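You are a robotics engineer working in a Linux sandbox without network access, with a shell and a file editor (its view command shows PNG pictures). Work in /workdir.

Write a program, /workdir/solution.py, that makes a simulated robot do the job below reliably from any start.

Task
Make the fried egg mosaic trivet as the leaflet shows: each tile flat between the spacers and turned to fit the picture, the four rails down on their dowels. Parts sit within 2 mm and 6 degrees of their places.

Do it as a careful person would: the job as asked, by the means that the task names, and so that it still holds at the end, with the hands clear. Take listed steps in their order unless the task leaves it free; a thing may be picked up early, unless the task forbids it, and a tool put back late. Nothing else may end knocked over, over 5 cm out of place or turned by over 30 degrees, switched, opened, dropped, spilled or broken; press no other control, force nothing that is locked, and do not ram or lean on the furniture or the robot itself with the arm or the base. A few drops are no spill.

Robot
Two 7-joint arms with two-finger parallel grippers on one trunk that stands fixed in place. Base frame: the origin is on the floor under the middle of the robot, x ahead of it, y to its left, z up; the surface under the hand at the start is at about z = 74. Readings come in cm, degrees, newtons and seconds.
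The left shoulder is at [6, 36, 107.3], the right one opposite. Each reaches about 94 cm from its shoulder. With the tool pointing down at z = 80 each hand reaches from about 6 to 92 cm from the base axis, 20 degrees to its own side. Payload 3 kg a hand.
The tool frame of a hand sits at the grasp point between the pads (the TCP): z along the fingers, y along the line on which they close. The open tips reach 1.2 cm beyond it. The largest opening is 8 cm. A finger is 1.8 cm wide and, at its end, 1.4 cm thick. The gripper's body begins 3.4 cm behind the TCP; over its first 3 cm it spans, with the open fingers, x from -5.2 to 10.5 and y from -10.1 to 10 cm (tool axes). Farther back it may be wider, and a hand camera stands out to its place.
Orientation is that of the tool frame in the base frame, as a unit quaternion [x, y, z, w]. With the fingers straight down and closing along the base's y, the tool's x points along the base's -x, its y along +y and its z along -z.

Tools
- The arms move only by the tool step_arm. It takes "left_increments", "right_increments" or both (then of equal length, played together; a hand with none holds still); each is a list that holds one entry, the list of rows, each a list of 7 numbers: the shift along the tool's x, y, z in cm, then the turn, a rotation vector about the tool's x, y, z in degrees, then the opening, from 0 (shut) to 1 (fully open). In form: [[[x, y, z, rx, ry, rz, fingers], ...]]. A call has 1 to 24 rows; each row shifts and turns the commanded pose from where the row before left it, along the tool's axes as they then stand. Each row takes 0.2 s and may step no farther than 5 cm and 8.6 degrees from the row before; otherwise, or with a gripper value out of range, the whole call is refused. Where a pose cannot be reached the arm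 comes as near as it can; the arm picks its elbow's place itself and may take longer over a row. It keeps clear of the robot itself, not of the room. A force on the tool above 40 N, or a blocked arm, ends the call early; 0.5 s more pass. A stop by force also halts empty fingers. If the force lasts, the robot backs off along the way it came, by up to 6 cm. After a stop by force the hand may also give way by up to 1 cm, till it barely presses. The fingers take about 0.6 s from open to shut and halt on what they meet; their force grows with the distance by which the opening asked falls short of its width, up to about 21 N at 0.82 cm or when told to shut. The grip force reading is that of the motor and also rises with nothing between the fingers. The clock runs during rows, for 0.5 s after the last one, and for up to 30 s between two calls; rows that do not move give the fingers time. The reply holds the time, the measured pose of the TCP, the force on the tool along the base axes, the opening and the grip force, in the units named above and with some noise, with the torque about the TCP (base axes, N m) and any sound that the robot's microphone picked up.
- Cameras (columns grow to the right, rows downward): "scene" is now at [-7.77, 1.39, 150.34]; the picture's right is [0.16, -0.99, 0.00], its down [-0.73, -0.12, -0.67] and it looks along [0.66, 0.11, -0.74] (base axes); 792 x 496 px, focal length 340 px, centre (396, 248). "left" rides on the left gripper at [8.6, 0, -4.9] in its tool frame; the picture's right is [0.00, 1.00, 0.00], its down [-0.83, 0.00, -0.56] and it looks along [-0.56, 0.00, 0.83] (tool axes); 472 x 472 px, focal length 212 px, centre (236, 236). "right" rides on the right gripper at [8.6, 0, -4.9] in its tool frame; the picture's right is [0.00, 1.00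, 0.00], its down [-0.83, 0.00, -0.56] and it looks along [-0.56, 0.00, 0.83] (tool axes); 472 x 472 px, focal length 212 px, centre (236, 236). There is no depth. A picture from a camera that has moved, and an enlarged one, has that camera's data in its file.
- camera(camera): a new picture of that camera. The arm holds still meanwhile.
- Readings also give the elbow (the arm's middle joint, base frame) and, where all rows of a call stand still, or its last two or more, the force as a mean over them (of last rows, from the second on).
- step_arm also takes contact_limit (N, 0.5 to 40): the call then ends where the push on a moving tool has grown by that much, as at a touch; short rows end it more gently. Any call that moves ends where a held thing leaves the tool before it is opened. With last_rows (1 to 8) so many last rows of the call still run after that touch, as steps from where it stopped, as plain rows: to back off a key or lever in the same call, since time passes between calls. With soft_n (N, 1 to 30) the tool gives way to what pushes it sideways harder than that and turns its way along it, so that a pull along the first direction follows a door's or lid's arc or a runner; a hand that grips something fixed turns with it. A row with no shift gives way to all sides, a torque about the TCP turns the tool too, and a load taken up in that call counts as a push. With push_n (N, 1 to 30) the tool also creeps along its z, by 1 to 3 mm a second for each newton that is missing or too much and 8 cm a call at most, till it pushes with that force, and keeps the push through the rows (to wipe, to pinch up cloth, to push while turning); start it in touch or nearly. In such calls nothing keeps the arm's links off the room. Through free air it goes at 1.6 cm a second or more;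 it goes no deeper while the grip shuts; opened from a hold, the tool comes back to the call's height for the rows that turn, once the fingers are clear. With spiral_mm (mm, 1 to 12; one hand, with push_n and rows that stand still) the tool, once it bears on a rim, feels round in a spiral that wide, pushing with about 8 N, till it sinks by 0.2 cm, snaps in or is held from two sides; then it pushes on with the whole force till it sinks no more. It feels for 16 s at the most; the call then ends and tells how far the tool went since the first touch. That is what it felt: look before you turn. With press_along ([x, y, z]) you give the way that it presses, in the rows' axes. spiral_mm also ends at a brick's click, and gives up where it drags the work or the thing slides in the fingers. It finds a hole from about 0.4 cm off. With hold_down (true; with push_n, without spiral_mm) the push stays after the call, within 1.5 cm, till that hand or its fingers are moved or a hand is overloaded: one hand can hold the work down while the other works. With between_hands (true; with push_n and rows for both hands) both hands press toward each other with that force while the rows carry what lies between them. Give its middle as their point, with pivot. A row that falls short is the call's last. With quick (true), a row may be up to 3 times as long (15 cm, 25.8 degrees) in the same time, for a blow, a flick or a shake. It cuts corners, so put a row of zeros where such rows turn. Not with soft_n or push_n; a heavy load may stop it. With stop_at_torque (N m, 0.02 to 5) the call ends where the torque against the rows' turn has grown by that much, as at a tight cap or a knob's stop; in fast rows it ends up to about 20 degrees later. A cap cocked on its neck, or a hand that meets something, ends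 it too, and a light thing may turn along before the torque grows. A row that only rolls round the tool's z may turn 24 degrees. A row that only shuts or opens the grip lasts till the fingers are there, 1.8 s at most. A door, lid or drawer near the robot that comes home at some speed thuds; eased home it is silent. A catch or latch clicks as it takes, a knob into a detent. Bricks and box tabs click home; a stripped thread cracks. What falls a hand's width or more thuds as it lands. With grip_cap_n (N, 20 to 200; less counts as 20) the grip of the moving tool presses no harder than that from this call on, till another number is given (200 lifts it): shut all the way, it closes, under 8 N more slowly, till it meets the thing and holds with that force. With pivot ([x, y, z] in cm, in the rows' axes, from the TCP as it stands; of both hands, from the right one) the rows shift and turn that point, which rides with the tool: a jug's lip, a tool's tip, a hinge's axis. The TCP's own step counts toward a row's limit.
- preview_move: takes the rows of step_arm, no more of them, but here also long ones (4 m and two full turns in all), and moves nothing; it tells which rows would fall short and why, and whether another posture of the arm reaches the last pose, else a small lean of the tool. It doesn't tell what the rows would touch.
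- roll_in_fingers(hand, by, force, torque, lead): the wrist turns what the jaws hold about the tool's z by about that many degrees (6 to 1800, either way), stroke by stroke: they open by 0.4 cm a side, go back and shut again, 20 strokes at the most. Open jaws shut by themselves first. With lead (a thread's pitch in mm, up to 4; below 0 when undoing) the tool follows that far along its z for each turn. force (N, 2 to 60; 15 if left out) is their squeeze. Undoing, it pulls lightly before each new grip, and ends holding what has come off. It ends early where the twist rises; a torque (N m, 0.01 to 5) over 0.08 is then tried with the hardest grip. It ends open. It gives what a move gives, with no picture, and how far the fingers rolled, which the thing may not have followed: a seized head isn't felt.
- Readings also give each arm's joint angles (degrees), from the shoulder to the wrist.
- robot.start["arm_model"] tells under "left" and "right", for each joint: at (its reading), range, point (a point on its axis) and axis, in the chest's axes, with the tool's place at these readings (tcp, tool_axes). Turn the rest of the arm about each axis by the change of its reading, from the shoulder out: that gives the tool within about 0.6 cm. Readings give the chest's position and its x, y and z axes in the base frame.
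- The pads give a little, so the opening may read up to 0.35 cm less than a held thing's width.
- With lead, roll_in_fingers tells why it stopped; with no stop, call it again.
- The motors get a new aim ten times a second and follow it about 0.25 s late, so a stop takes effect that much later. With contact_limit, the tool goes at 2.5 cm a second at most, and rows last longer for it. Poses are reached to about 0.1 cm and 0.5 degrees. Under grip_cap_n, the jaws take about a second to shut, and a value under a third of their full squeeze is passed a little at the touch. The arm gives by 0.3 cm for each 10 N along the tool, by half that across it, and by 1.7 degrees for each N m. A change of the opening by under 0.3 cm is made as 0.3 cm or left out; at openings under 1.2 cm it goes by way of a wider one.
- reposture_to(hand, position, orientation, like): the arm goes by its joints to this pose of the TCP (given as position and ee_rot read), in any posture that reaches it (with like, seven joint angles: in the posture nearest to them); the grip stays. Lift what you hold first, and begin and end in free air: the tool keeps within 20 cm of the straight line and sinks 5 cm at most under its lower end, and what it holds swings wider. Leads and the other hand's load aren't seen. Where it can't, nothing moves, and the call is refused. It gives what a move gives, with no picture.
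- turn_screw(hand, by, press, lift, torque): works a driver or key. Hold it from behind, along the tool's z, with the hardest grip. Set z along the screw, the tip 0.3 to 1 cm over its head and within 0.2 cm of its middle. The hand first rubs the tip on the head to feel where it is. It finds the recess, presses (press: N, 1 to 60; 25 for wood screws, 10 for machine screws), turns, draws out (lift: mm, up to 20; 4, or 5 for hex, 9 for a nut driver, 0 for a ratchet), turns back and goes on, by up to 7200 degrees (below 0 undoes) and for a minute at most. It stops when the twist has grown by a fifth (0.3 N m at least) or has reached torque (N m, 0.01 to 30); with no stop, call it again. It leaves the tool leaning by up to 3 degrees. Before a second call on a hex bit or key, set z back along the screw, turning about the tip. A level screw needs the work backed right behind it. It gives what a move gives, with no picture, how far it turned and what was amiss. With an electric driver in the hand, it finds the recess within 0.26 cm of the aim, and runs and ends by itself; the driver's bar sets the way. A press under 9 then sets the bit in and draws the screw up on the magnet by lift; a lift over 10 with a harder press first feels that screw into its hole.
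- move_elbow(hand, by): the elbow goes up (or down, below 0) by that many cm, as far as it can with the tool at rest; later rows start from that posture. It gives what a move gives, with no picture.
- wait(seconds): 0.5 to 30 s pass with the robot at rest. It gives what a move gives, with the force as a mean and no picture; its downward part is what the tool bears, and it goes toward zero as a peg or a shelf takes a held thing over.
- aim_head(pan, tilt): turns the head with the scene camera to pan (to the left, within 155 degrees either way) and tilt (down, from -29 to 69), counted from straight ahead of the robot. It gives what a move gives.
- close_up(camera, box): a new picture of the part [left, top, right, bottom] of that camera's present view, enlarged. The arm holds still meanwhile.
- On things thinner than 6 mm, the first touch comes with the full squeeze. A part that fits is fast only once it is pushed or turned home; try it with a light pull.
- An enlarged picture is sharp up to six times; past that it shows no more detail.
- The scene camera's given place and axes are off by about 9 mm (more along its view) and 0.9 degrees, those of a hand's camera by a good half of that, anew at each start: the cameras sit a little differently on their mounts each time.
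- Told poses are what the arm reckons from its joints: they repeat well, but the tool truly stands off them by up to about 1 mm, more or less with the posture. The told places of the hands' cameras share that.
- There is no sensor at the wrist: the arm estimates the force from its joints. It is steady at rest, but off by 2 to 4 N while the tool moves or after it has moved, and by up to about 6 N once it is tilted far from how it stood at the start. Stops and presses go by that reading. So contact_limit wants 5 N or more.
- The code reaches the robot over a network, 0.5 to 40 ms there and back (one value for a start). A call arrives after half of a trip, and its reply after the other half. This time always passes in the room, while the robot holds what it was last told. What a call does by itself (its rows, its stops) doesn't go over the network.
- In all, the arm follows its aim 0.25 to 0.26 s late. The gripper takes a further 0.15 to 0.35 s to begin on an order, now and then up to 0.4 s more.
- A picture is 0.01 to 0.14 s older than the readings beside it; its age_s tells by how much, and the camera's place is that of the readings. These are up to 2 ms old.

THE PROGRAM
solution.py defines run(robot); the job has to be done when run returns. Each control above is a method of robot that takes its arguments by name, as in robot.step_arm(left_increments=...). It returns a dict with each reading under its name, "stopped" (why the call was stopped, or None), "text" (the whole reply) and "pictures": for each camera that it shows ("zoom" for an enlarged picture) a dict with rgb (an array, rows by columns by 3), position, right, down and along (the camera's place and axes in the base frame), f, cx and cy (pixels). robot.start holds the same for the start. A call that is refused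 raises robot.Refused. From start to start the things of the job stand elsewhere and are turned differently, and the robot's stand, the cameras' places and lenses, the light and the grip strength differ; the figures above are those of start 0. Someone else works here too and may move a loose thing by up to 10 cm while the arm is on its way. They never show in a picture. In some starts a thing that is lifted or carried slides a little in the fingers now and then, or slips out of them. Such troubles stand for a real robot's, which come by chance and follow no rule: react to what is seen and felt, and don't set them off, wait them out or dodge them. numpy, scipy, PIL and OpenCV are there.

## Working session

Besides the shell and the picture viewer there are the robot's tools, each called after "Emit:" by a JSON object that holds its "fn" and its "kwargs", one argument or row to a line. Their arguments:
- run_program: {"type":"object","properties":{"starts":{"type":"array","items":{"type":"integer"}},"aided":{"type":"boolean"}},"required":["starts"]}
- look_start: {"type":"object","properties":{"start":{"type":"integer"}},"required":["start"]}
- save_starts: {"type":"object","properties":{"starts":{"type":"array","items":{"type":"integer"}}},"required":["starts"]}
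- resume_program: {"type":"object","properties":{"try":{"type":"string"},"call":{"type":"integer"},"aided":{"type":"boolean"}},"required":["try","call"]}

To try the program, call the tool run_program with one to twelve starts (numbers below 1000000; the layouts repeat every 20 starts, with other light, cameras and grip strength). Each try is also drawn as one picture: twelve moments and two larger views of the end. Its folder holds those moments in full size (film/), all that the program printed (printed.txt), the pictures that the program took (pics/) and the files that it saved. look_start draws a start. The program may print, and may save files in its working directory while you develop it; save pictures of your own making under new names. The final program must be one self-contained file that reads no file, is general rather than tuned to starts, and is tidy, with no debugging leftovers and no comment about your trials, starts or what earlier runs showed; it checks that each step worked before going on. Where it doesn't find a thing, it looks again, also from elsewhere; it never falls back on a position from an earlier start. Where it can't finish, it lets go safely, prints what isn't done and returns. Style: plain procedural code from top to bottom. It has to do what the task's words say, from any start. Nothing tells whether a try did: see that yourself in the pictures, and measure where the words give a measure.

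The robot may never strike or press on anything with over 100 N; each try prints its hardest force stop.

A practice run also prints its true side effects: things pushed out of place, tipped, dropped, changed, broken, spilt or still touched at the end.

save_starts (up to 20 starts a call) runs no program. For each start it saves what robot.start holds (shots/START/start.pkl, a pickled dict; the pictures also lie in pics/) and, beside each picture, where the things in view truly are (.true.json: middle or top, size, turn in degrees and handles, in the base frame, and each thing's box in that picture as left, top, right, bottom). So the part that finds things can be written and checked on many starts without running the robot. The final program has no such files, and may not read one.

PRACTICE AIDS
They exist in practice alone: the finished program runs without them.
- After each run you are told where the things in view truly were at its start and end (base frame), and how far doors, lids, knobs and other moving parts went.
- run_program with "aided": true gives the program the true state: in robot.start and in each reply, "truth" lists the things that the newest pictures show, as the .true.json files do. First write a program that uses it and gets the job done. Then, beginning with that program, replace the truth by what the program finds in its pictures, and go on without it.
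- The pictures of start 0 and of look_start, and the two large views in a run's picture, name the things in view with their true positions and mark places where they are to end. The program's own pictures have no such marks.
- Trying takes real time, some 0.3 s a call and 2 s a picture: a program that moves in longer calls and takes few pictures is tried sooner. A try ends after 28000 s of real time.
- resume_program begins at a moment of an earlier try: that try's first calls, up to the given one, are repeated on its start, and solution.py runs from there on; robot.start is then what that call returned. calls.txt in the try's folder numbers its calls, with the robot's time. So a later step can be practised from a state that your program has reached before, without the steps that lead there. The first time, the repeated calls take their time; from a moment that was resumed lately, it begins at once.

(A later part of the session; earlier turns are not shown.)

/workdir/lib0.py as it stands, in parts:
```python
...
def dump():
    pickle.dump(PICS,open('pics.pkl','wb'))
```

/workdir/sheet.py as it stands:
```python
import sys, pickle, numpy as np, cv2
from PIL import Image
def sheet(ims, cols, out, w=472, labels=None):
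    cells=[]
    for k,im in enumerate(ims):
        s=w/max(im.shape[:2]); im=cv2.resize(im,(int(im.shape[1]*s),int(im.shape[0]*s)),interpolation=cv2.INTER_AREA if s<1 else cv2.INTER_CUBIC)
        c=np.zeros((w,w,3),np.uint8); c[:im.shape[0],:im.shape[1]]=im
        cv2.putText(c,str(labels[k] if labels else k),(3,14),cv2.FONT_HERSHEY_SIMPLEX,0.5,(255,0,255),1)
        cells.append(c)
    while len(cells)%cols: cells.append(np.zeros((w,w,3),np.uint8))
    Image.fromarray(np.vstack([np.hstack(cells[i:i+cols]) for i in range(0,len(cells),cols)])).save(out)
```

View /workdir/tmp/a.png

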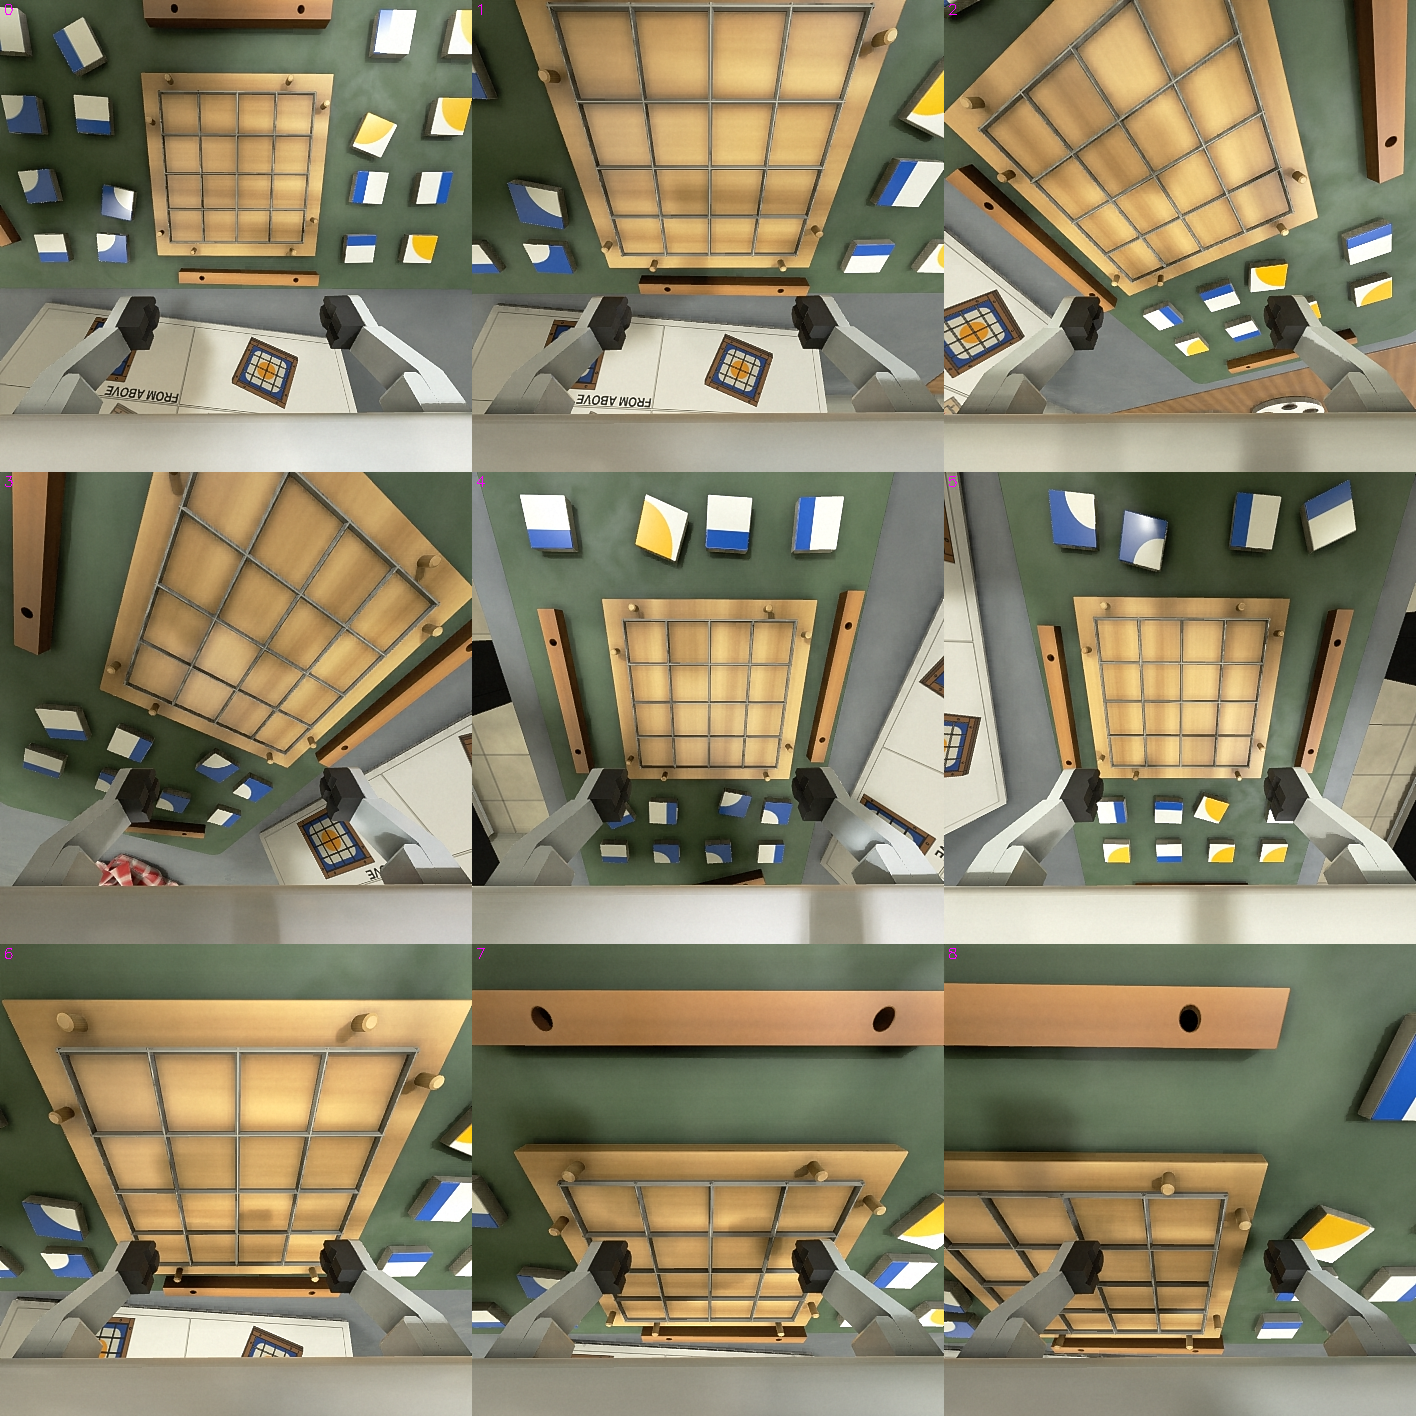

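View /workdir/tmp/b.png

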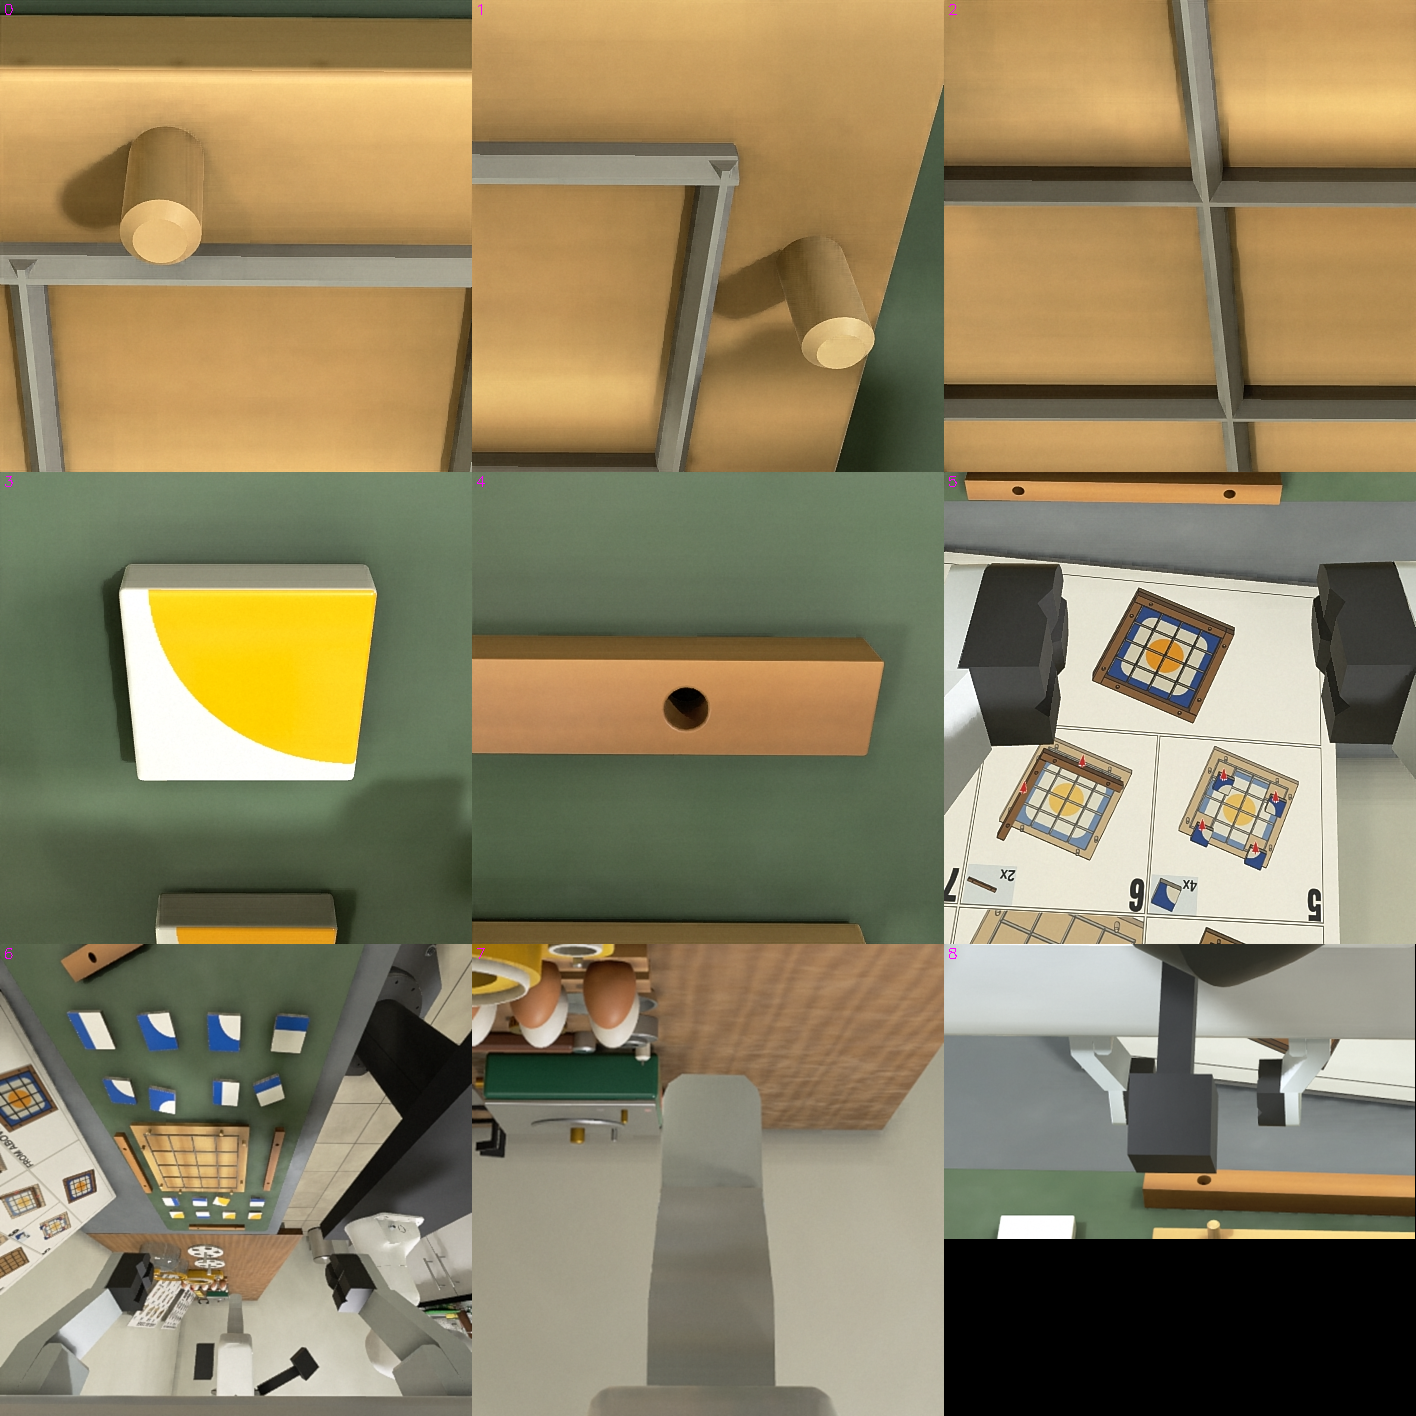

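```bash
cd /workdir; cat > geo1.py <<'E'
import pickle, numpy as np, cv2
from scipy.spatial.transform import Rotation as Rot
from scipy.optimize import least_squares
from scipy.ndimage import map_coordinates, gaussian_filter1d
from sheet import *
P=pickle.load(open('runs/003_start2/pics.pkl','rb'))
for p in P[:18]:
    Rt=Rot.from_quat(p['quat']).as_matrix()
    Rc=np.stack([p['right'],p['down'],p['along']],1)
    print(p['tag'],np.round(Rt.T@(p['position']-p['tcp']),3), np.round(Rot.from_matrix(Rt.T@Rc).as_euler('xyz',degrees=True),3))
def ortho(p,z,x0,x1,y0,y1,s):
    X,Y=np.meshgrid(np.arange(x1,x0,-s),np.arange(y1,y0,-s),indexing='ij')
    d=np.stack([X,Y,np.full_like(X,z)],-1)-p['position']
    w=np.maximum(d@p['along'],1e-3)
    return cv2.remap(p['rgb'],(p['cx']-.5+p['f']*(d@p['right'])/w).astype('f4'),(p['cy']-.5+p['f']*(d@p['down'])/w).astype('f4'),cv2.INTER_LINEAR)
import json
ims=[]
for s in range(20):
    d=pickle.load(open(f'shots/{s}/start.pkl','rb'))
    b=[t for t in json.load(open(f'shots/{s}/pics/000_scene.true.json'))['things'] if t['name']=='trivet base'][0]['centre']
    im=ortho(d['pictures']['scene'],74.5,b[0]-25,b[0]+45,b[1]-45,b[1]+45,0.25).copy()
    for k in (0,10,20,30): cv2.line(im,(0,int((45-k)*4)),(360,int((45-k)*4)),(255,0,0),1)
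    ims.append(im)
Image.fromarray(np.vstack([np.hstack(ims[i:i+4]) for i in range(0,20,4)])).save('tmp/a.png')
E
python3 geo1.py
```

```text
base [ 8.625  0.068 -4.926] [-3.4253e+01  6.3000e-02  9.0027e+01]
base [ 8.59   0.036 -4.92 ] [-34.251   0.118  89.992]
base [ 8.543e+00  6.000e-03 -4.947e+00] [-3.4386e+01  3.8000e-02  9.0050e+01]
base [ 8.649  0.017 -4.944] [-3.4138e+01  6.1000e-02  9.0030e+01]
base [ 8.67   0.01  -4.952] [-3.4033e+01  5.0000e-02  9.0037e+01]
base [ 8.554  0.01  -4.982] [-3.4272e+01 -4.0000e-03  8.9997e+01]
base [ 8.6    0.056 -4.963] [-34.288   0.105  90.029]
base [ 8.58   0.056 -4.913] [-34.294   0.103  89.965]
base [ 8.609  0.089 -4.933] [-34.296   0.098  90.155]
dowel [ 8.609  0.089 -4.933] [-34.294   0.098  90.155]
corner [ 8.609  0.089 -4.933] [-34.294   0.105  90.159]
cross [ 8.609  0.089 -4.933] [-34.294   0.107  90.161]
tile [ 8.59   0.063 -4.958] [-3.4195e+01  6.1000e-02  9.0072e+01]
tile [ 8.6    0.073 -4.958] [-3.4198e+01  5.8000e-02  9.0072e+01]
rail [ 8.61   0.048 -4.943] [-34.281   0.182  90.061]
rail [ 8.61   0.048 -4.943] [-34.287   0.182  90.061]
fing [ 8.63   0.057 -4.964] [-34.179   0.127  90.053]
fing [ 8.63   0.057 -4.964] [-34.179   0.13   90.053]
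```

View /workdir/tmp/a.png

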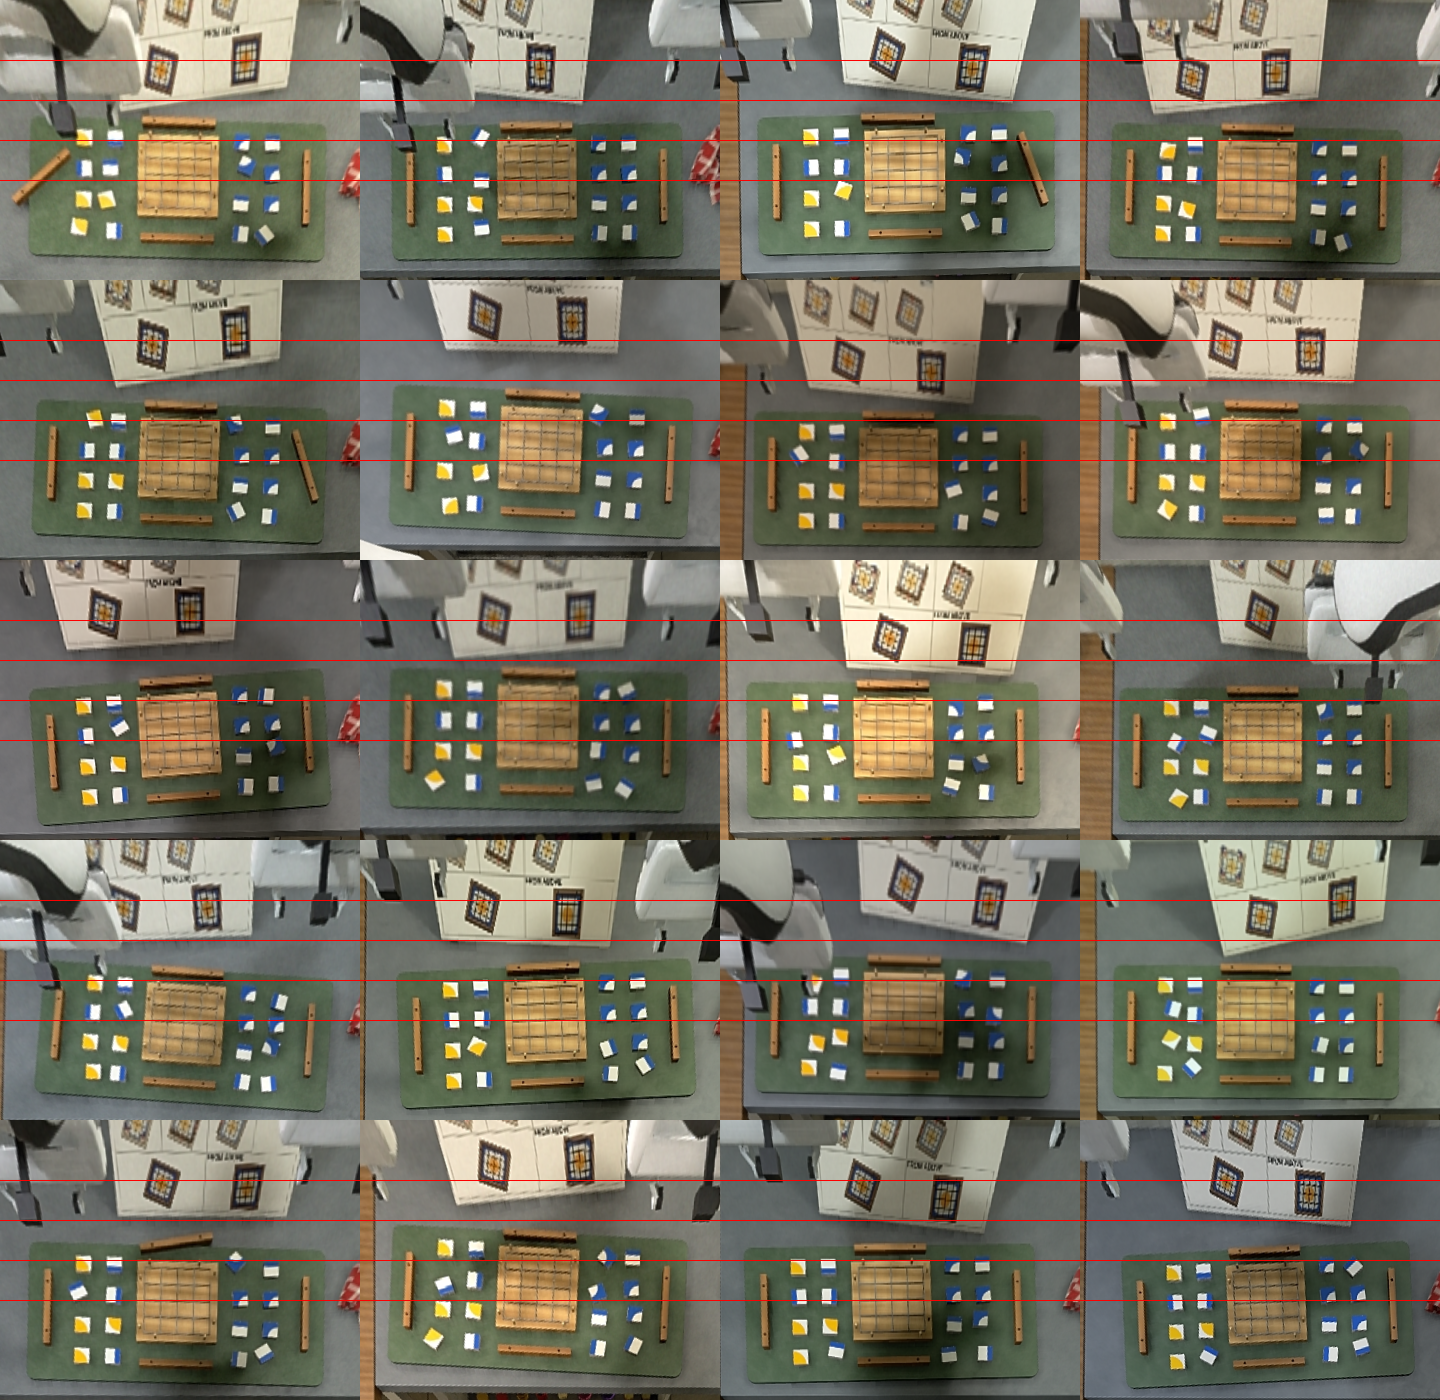

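```bash
cd /workdir; head -c 900 runs/003_start2/printed.txt; cat > geo2.py <<'E'
import pickle, numpy as np, cv2, json
from PIL import Image
def load(f):
    p=json.load(open(f+'.json')); p={k:np.array(v) if isinstance(v,list) else v for k,v in p.items()}; p['rgb']=np.array(Image.open(f+'.png').convert('RGB')); return p
def ray(p,u,v):
    return p['along']+p['right']*(u-p['cx'])/p['f']+p['down']*(v-p['cy'])/p['f']
def tri(obs):
    A=np.zeros((3,3));b=np.zeros(3)
    for p,u,v in obs:
        d=ray(p,u,v); d/=np.linalg.norm(d); M=np.eye(3)-np.outer(d,d); A+=M; b+=M@p['position']
    return np.linalg.solve(A,b)
if __name__=='__main__':
    z=load('runs/002_start2/pics/001_zoom')
    # leaflet corners in the zoom: TL, TR, BR, BL
    uv=np.array([[130,32],[670,72],[604,461],[115,407]],float)
    from scipy.optimize import least_squares
    def model(q):
        x,y,yaw,lean,w,h=q
        e=np.array([np.sin(yaw),-np.cos(yaw),0]); n=np.array([np.cos(yaw),np.sin(yaw),0]); up=n*np.sin(lean)+np.array([0,0,np.cos(lean)])
        c=np.array([x,y,74.7]); return np.array([c-e*w/2+up*h,c+e*w/2+up*h,c+e*w/2,c-e*w/2])
    def res(q):
        d=model(q)-z['position']; w=d@z['along']
        return (np.stack([z['cx']+z['f']*(d@z['right'])/w,z['cy']+z['f']*(d@z['down'])/w],1)-uv).ravel()
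    s=least_squares(res,[80,0,0,0.4,40,30]); print(s.x,np.degrees(s.x[2:4]),s.fun); print(model(s.x))
E
python3 geo2.py
```

```text
dict_keys(['stopped', 'text', 'taken', 'pictures'])
{'position': array([ 44.75,  25.71, 106.58]), 'right': array([0.0023, 1.    , 0.002 ]), 'down': array([ 0.8262, -0.0031,  0.5635]), 'along': array([ 5.635e-01,  3.000e-04, -8.262e-01]), 'f': 212.5, 'cx': 236.0, 'cy': 236.0, 'age_s': 0.083, 'rgb': array([[[ 94,  96,  90],
        [101, 103,  97],
        [100, 103,  96],
        ...,
        [179, 140, 109],
        [176, 138, 106],
        [175, 138, 106]],

       [[105, 107, 102],
        [102, 105,  98],
        [100, 104,  96],
        ...,
        [181, 142, 110],
        [181, 144, 110],
        [180, 144, 109]],

       [[104, 106, 100],
        [104, 105,  99],
        [101, 104,  97],
        ...,
        [183, 145, 111],
        [183, 145, 111],
        [181, 144, 108]],

       ...,

       [[177, 171, 154],
        [177, 172, 154],
        [176, 172, 154],
        ...,
     [79.57052878 -3.59849082 -0.11207219  0.51344054 42.26897974 30.24199383] [-6.42126335 29.41797569] [ 0.31985606 -0.55769933  0.39856153  0.62135036 -0.39521802 -0.92946573
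 -0.39761029  0.86649903]
[[ 96.69514779  15.74215445 101.04258372]
 [ 91.96788116 -26.26165012 101.04258372]
 [ 77.20689547 -24.60039311  74.7       ]
 [ 81.93416209  17.40341146  74.7       ]]
```

```bash
cd /workdir; cat > geo3.py <<'E'
import pickle, numpy as np, cv2, json
from PIL import Image
from scipy.spatial.transform import Rotation as Rot
from scipy.optimize import least_squares
def ortho(p,z,x0,x1,y0,y1,s):
    X,Y=np.meshgrid(np.arange(x1,x0,-s),np.arange(y1,y0,-s),indexing='ij')
    d=np.stack([X,Y,np.full_like(X,z)],-1)-p['position']
    w=np.maximum(d@p['along'],1e-3)
    return cv2.remap(p['rgb'],(p['cx']-.5+p['f']*(d@p['right'])/w).astype('f4'),(p['cy']-.5+p['f']*(d@p['down'])/w).astype('f4'),cv2.INTER_LINEAR)
def truecam(p,T):
    def mk(q):
        R=Rot.from_rotvec(q[3:6]).as_matrix(); o=dict(p); o['position']=p['position']+q[:3]
        for k in ('right','down','along'): o[k]=R@p[k]
        return o
    H,W=p['rgb'].shape[:2]
    def res(q):
        c=mk(q); out=[]
        for t in T:
            b=np.array(t['box'],float)
            if b[0]<2 or b[1]<2 or b[2]>W-2 or b[3]>H-2: continue
            R=Rot.from_euler('z',t['yaw'],degrees=True).as_matrix()
            C=np.array([[i,j,k] for i in(-.5,.5) for j in (-.5,.5) for k in (-.5,.5)])*t['size']@R.T+t['centre']
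            d=C-c['position']; w=d@c['along']; u=c['cx']+c['f']*(d@c['right'])/w; v=c['cy']+c['f']*(d@c['down'])/w
            out+=[(u.min()+u.max()-b[0]-b[2])/2,(v.min()+v.max()-b[1]-b[3])/2]
        return np.r_[out,q[:3]/1.0*0.4,q[3:]/0.015*0.4]
    s=least_squares(res,np.zeros(6),loss='soft_l1',f_scale=0.5)
    return mk(s.x),s.x,np.std(s.fun)
if __name__=='__main__':
  ims=[]
  for s in range(20):
    d=pickle.load(open(f'shots/{s}/start.pkl','rb'))
    T=json.load(open(f'shots/{s}/pics/000_scene.true.json'))['things']
    b=[t for t in T if t['name']=='trivet base'][0]['centre']
    c,q,e=truecam(d['pictures']['scene'],T); print(s,q[:3].round(2),np.degrees(q[3:]).round(2),round(e,2))
    im=ortho(c,74.6,b[0]+5,b[0]+33,b[1]-30,b[1]+30,0.15).copy()
    for k in (15,20,25): cv2.line(im,(0,int((33-k)/.15)),(400,int((33-k)/.15)),(255,0,0),1)
    cv2.putText(im,str(s),(3,14),cv2.FONT_HERSHEY_SIMPLEX,0.5,(255,0,255),1)
    ims.append(im[:186,:400])
  Image.fromarray(np.vstack([np.hstack(ims[i:i+4]) for i in range(0,20,4)])).save('tmp/a.png')
E
python3 geo3.py
```

```text
0 [ 0.6   0.02 -0.06] [-0.54  0.08  0.15] 0.25
1 [-0.77 -0.3   0.26] [-0.11 -0.56 -0.36] 0.19
2 [0.11 0.43 0.01] [ 1.06  0.6  -0.58] 0.21
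3 [-0.27 -1.14 -0.05] [-0.24 -0.68  0.44] 0.26
4 [-0.4  -0.27  0.12] [ 0.54 -0.34 -0.54] 0.19
5 [ 0.12 -0.02 -0.68] [0.01 0.51 0.38] 0.22
6 [ 0.77 -0.23  0.62] [-0.69 -0.81  0.64] 0.32
7 [ 0.76  0.4  -0.14] [-0.26 -0.12  0.1 ] 0.25
8 [-0.06 -0.19  0.12] [ 0.29  0.12 -0.4 ] 0.27
9 [-0.54 -0.12  0.04] [ 0.2   0.59 -0.49] 0.24
10 [-0.52  0.02  0.04] [-0.51 -0.38 -0.89] 0.18
11 [-0.08 -0.    0.95] [ 0.17 -0.38  0.24] 0.31
12 [-0.42 -0.01 -0.28] [ 0.29 -1.12  0.4 ] 0.27
13 [ 1.46  0.06 -0.33] [ 0.44 -0.1   0.36] 0.24
14 [-0.21 -0.23  0.16] [0.09 0.18 0.72] 0.21
15 [-1.29 -0.32  2.31] [-0.31 -0.15 -0.53] 0.25
16 [ 1.24 -0.4  -0.94] [-0.47 -0.47  0.07] 0.21
17 [-0.97 -0.63  0.3 ] [-0.17  0.38  0.3 ] 0.26
18 [ 0.02 -0.83  0.69] [-0.64 -0.22 -0.4 ] 0.24
19 [-0.04  0.17  0.68] [ 0.54 -0.51  0.51] 0.23
```

View /workdir/tmp/a.png

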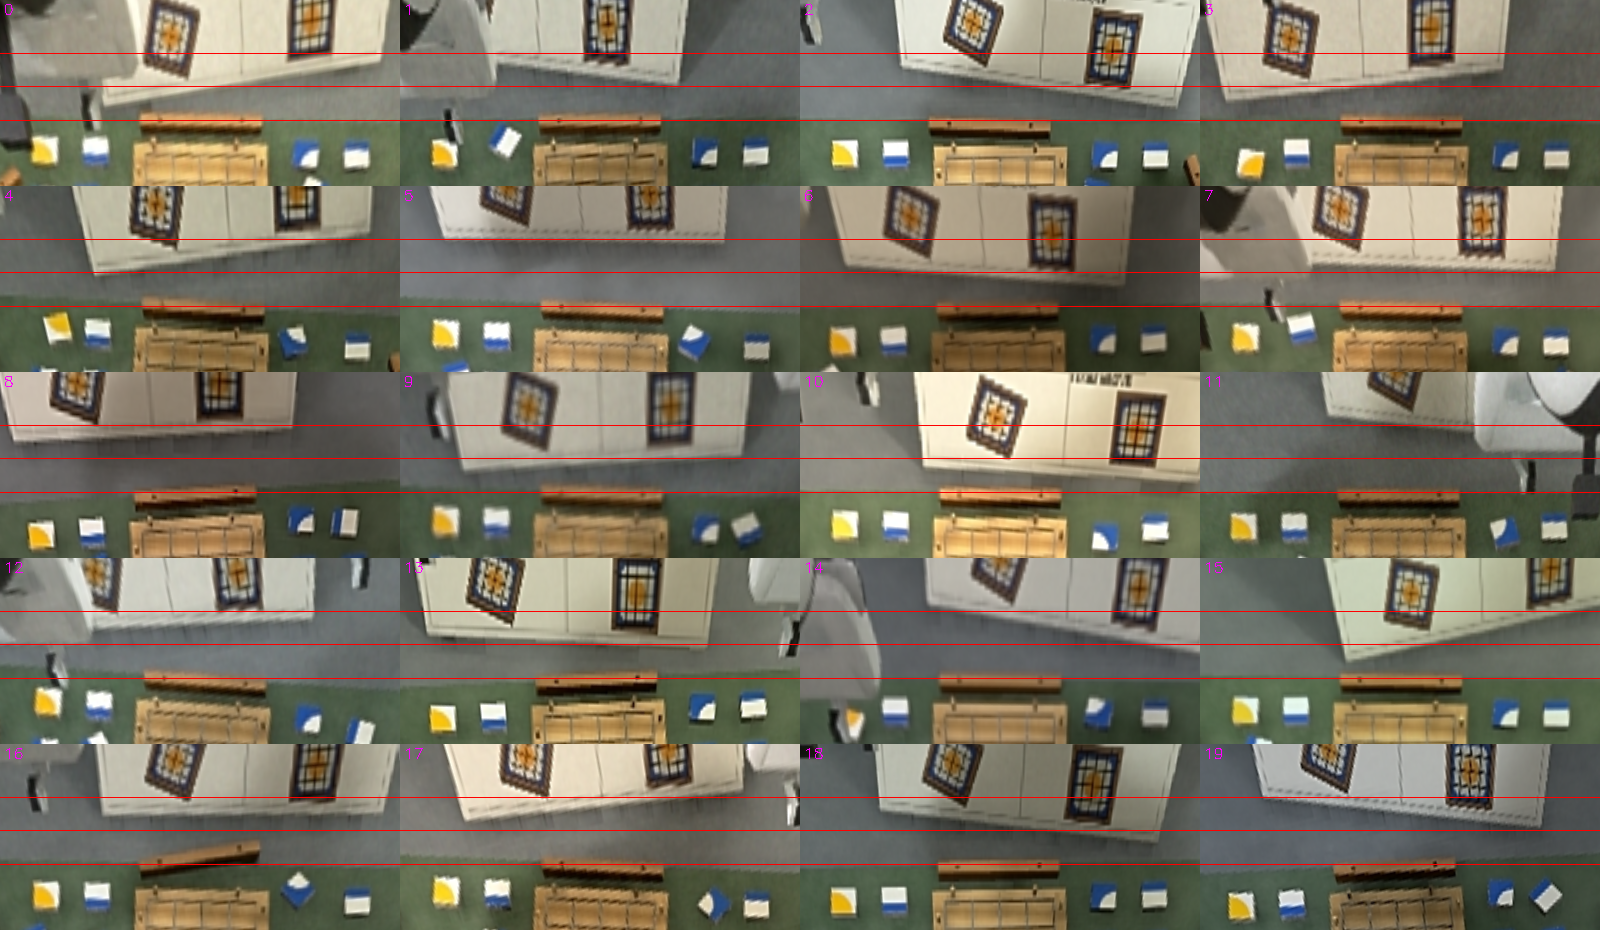

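```bash
cd /workdir; cat > geo4.py <<'E'
import pickle, numpy as np, cv2
from scipy.spatial.transform import Rotation as Rot
from scipy.optimize import least_squares
from scipy.ndimage import map_coordinates, gaussian_filter1d
from sheet import *
P=pickle.load(open('runs/003_start2/pics.pkl','rb'))
def campose(p):
    return np.stack([p['right'],p['down'],p['along']],1), p['position']
def project(p,R,c,X):
    d=(X-c)@R
    return np.stack([p['cx']+p['f']*d[...,0]/d[...,2],p['cy']+p['f']*d[...,1]/d[...,2]],-1)
def search(ch,uv,n,rng):
    t=np.arange(-rng,rng+.01,0.25)
    tang=np.stack([-n[:,1],n[:,0]],1)
    prof=0
    for k in (-1,0,1):
        pts=uv[:,None,:]+t[None,:,None]*n[:,None,:]+k*tang[:,None,:]-0.5
        prof=prof+map_coordinates(ch,[pts[...,1],pts[...,0]],order=1,mode='nearest')/3
    g=-gaussian_filter1d(prof,2.5,axis=1,order=1)*4
    i=np.clip(g.argmax(1),1,len(t)-2); r=np.arange(len(i))
    a,b,c=g[r,i-1],g[r,i],g[r,i+1]
    off=t[i]+0.25*np.clip(0.5*(a-c)/np.minimum(a-2*b+c,-1e-9),-1,1)
    return off,b
# geometry: half, thick, pitch, w, h1, h2, top half width
def edges(G,cl):
    half,th,pitch,w,h1,h2,wt=G
    E=[]
    for k in range(4):
        R=Rot.from_euler('z',90*k,degrees=True).as_matrix(); c=R.T@cl
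        z=-th if c[0]>half else 0
        s=np.linspace(-9.5,9.5,60)
        E.append((0,np.stack([np.full_like(s,half),s,np.full_like(s,z)],1)@R.T,R[:,1],R[:,0]))
        for i in range(5):
            x=(i-2)*pitch
            prof=np.array([[x+w/2,0],[x+w/2,h1],[x+wt/2,h2]])
            j=np.argmax((prof[:,0]-c[0])/(c[2]-prof[:,1]))
            s=np.concatenate([(m-1.5)*pitch+np.linspace(-1.2,1.2,8) for m in range(4)])
            E.append((1,np.stack([np.full_like(s,prof[j,0]),s,np.full_like(s,prof[j,1])],1)@R.T,R[:,1],R[:,0]))
    return E
use=list(range(12))
def poses(q):
    out=[]
    for n,i in enumerate(use):
        p=P[i]; R,c=campose(p); e=q[7+6*min(n,8):13+6*min(n,8)]
        out.append((R@Rot.from_rotvec(e[3:]).as_matrix(), c+R@e[:3]-[57.7,3.3,76.0]))
    return out
q=np.zeros(7+6*9); q[:7]=[9.8,1.2,3.95,0.22,0.2,0.4,0.05]
for it,rng in enumerate([12,8,8,4,3,2,2,2]):
    obs=[]
    for i,(R,c) in zip(use,poses(q)):
        p=P[i]; im=p['rgb'].astype(float); chs=[im[...,0]-im[...,1],-(im[...,0]-im[...,2])]
        o=[]
        for kind,X,t,nn in edges(q[:7],c):
            uv=project(p,R,c,X); tt=project(p,R,c,X+0.01*t)-uv; n=np.stack([-tt[:,1],tt[:,0]],1); n/=np.linalg.norm(n,axis=1)[:,None]
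            n*=np.sign(((project(p,R,c,X+0.01*nn)-uv)*n).sum(1))[:,None]
            ok=(uv>4).all(1)&(uv<468).all(1)&(((X-c)@R)[:,2]>1)
            if p['f']<300: ok&=(uv[:,1]<405)&~((uv[:,1]>290)&(np.abs(uv[:,0]-236)>72))
            else: ok&=it>3
            off,st=search(chs[kind],uv,n,rng*(4 if p['f']>300 else 1))
            ok&=st>4
            if kind==1 and it<2: ok[:]=False
            o.append((ok,uv+off[:,None]*n,n))
        obs.append(o)
    def res(q,parts=False):
        out=[]
        for i,(R,c),o in zip(use,poses(q),obs):
            r=[((project(P[i],R,c,X[ok])-u[ok])*n[ok]).sum(1) for (kind,X,t,nn),(ok,u,n) in zip(edges(q[:7],c),o)]
            out.append(np.concatenate(r))
        if parts: return out
        pri=(q[:7]-[9.8,1.2,3.95,0.22,0.2,0.4,0.05])*([1e4]+[1e3 if it<3 else 1]*6)
        return np.concatenate(out+[pri,q[7:]*np.tile([1,1,1,50,50,50],9)*.3])
    s=least_squares(res,q,loss='cauchy',f_scale=max(0.3,rng/6),max_nfev=12); q=s.x
    print(it,q[:7].round(4),[round(float(np.median(np.abs(r))),2) for r in res(q,True) if len(r)])
e=q[7:].reshape(-1,6); print(np.c_[e[:,:3],np.degrees(e[:,3:])].round(3))
pickle.dump((q,poses(q)),open('tmp/g4.pkl','wb'))
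E
time python3 geo4.py
```

```text
0 [9.7998 1.2003 3.95   0.22   0.2    0.4    0.05  ] [1.48, 0.94, 1.76, 3.03, 1.26, 1.32, 0.52, 0.49, 0.38]
1 [11.5909  1.2003  3.95    0.22    0.2     0.4     0.05  ] [0.93, 0.41, 0.35, 0.25, 0.25, 0.49, 0.25, 0.8, 0.49]
2 [10.9109  1.1998  4.4026  0.3245  0.2002  0.3996  0.0498] [0.75, 1.0, 0.94, 0.57, 0.19, 0.19, 0.62, 0.67, 0.56]
3 [10.8924  1.1813  4.4512  0.3229  0.2172  0.3292  0.2178] [0.15, 0.15, 0.23, 0.12, 0.09, 0.09, 0.19, 0.23, 0.3]
4 [10.8822  1.1672  4.4535  0.327   0.1953  0.325   0.1861] [0.15, 0.12, 0.16, 0.09, 0.11, 0.11, 0.14, 0.24, 0.18, 0.68, 1.94, 0.66]
5 [10.8557  1.0805  4.4398  0.3211  0.1989  0.3823  0.0843] [0.15, 0.08, 0.07, 0.08, 0.1, 0.11, 0.13, 0.11, 0.1, 0.13, 0.21, 0.12]
6 [9.7995 0.9791 4.0085 0.2901 0.1787 0.3433 0.0778] [0.15, 0.08, 0.07, 0.07, 0.1, 0.12, 0.13, 0.11, 0.09, 0.17, 0.2, 0.12]
7 [9.8    0.979  4.0085 0.2902 0.1787 0.3432 0.0778] [0.15, 0.08, 0.07, 0.07, 0.1, 0.11, 0.13, 0.11, 0.09, 0.2, 0.25, 0.14]
[[-0.223  0.391 -0.34  -0.039  0.048 -0.171]
 [-0.211  0.325 -0.371 -0.046  0.23  -0.157]
 [-0.207  0.279 -0.381 -0.051  0.244 -0.128]
 [-0.194  0.331 -0.355 -0.201  0.181 -0.216]
 [-0.194  0.308 -0.356 -0.33   0.062 -0.196]
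 [-0.287  0.263 -0.359 -0.154  0.297 -0.098]
 [-0.239  0.263 -0.373 -0.11   0.176 -0.19 ]
 [-0.27   0.274 -0.415 -0.122  0.18  -0.2  ]
 [-0.254  0.273 -0.419 -0.057  0.143 -0.18 ]]
real	0m41.673s
user	0m46.864s
sys	0m0.112s
```

```bash
cd /workdir; cat > geo5.py <<'E'
import pickle, numpy as np, cv2
from scipy.spatial.transform import Rotation as Rot
from scipy.optimize import least_squares
from sheet import *
P=pickle.load(open('runs/003_start2/pics.pkl','rb'))
q,poses=pickle.load(open('tmp/g4.pkl','rb'))
def project(p,R,c,X):
    d=(X-c)@R
    return np.stack([p['cx']+p['f']*d[...,0]/d[...,2],p['cy']+p['f']*d[...,1]/d[...,2]],-1)
def back(p,R,c,u,v,z):
    d=R@np.array([(u-p['cx'])/p['f'],(v-p['cy'])/p['f'],1]); return c+d*(z-c[2])/d[2]
a=np.linspace(0,2*np.pi,60)
def circ(x,y,z,r): return np.stack([x+r*np.cos(a),y+r*np.sin(a),np.full_like(a,z)],1)
# dowel from picture 9: foot's near rim, top disc centre, top disc rims, widest ring
p=P[9];R,c=poses[9]
print('cam',c)
print('foot near rim',back(p,R,c,167,126.5,0),'sides',back(p,R,c,131,152,0),back(p,R,c,204,152,0))
for z in (1.1,1.2,1.3): print(z,'top centre',back(p,R,c,160,240,z),'rim',back(p,R,c,133,240,z),back(p,R,c,187,240,z), 'ring',back(p,R,c,120,232,z-.1),back(p,R,c,202,232,z-.1))
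p=P[10];R,c=poses[10]
for z in (1.1,1.2,1.3): print(z,'top centre',back(p,R,c,841-472,351,z))
ims=[]
import sys
D,A,B,r,h,ch,rt=map(float,sys.argv[1:8])
for i in (9,10,6,7,1,2):
    p=P[i];R,c=poses[i]; im=cv2.resize(p['rgb'],None,fx=2,fy=2,interpolation=cv2.INTER_CUBIC)
    for k in range(4):
        Rz=Rot.from_euler('z',90*k,degrees=True).as_matrix()
        for y in (A,B):
            for z,rr in ((0,r),(h-ch,r),(h,rt)):
                X=circ(-D,y,z,rr)@Rz.T
                if (((X-c)@R)[:,2]>1).all():
                    for u in project(p,R,c,X)[::3]*2-.5: cv2.circle(im,(int(round(u[0])),int(round(u[1]))),0,(255,0,255),-1)
    ims.append(im)
Image.fromarray(np.vstack([np.hstack([ims[0][150:650,100:600],ims[1][350:850,444:944],ims[2][50:550,444:944]]),np.hstack([ims[2][50:550,0:500],ims[3][350:850,444:944],ims[4][50:550,444:944]])])).save('tmp/a.png')
E
python3 geo5.py 9.0 5.2 -6.9 0.27 1.3 0.1 0.18
```

```text
cam [-14.61833415   5.69547015   8.45902454]
foot near rim [-9.32591811  5.22265223  0.        ] sides [-9.08137405  4.92747763  0.        ] [-9.08607341  5.51568444  0.        ]
1.1 top centre [-9.0293588   5.21183137  1.1       ] rim [-9.02781364  5.01321433  1.1       ] [-9.03090412  5.41046981  1.1       ] ring [-9.02557793  4.91016529  1.        ] [-9.03032549  5.51886579  1.        ]
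1.2 top centre [-9.10530603  5.21840342  1.2       ] rim [-9.10378187  5.02248534  1.2       ] [-9.10683036  5.41434261  1.2       ] ring [-9.10055766  4.92069354  1.1       ] [-9.10524157  5.52123345  1.1       ]
1.3 top centre [-9.18125326  5.22497547  1.3       ] rim [-9.1797501   5.03175635  1.3       ] [-9.18275659  5.41821541  1.3       ] ring [-9.17553738  4.93122179  1.2       ] [-9.18015764  5.52360111  1.2       ]
1.1 top centre [-6.82359955  9.01971975  1.1       ]
1.2 top centre [-6.92952102  8.97454623  1.2       ]
1.3 top centre [-7.03544249  8.92937272  1.3       ]
```

```bash
cd /workdir; python3 geo5.py 9.03 5.2 -6.8 0.3 1.1 0.1 0.2 >/dev/null; cat > geo6.py <<'E'
import pickle, numpy as np
from scipy.spatial.transform import Rotation as Rot
P=pickle.load(open('runs/003_start2/pics.pkl','rb'))
q,poses=pickle.load(open('tmp/g4.pkl','rb'))
def back(p,R,c,u,v,z):
    d=R@np.array([(u-p['cx'])/p['f'],(v-p['cy'])/p['f'],1]); return (c+d*(z-c[2])/d[2]).round(3)
R,c=poses[7];p=P[7]
for z in (0.1,):
    print('holes',back(p,R,c,70,75,z),back(p,R,c,412,75,z),'edges',back(p,R,c,236,47,z),back(p,R,c,236,101,z))
R,c=poses[8];p=P[8]
print('hole',back(p,R,c,1189.5-944,74.5,.1),'end',back(p,R,c,1289-944,44,.1),back(p,R,c,1277-944,104,.1))
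e=q[7+48:]
for i,pts in ((15,[(663-472,708-472,.1),(709-472,708-472,.1),(686-472,687-472,.1),(686-472,730-472,.1),(884-472,661-472,.1),(868-472,755-472,.1),(862-472,639-472,-1.2)]),(13,[(119,590-472,-.3),(377,590-472,-.3),(354,780-472,-.3),(137,780-472,-.3),(149,590-472,-.3),(355,763-472,-.3),(250,564-472,-1.2)])):
    p=P[i]; R=np.stack([p['right'],p['down'],p['along']],1); c=p['position']+R@e[:3]-[57.7,3.3,76]; R=R@Rot.from_rotvec(e[3:]).as_matrix()
    for u,v,z in pts: print(i,back(p,R,c,u,v,z))
E
python3 geo6.py
```

```text
holes [-15.045  -6.007   0.1  ] [-15.061   5.999   0.1  ] edges [-15.793  -0.19    0.1  ] [-14.282  -0.188   0.1  ]
hole [-15.059   6.006   0.1  ] end [-15.803   8.916   0.1  ] [-14.299   8.962   0.1  ]
15 [-15.034   5.662   0.1  ]
15 [-15.039   6.377   0.1  ]
15 [-15.371   6.017   0.1  ]
15 [-14.672   6.023   0.1  ]
15 [-15.784   8.96    0.1  ]
15 [-14.256   8.984   0.1  ]
15 [-15.75    8.944  -1.2  ]
13 [-15.23   21.274  -0.3  ]
13 [-15.219  24.833  -0.3  ]
13 [-11.664  24.832  -0.3  ]
13 [-11.687  21.239  -0.3  ]
13 [-15.229  21.687  -0.3  ]
13 [-12.04   24.815  -0.3  ]
13 [-15.18   23.095  -1.2  ]
```

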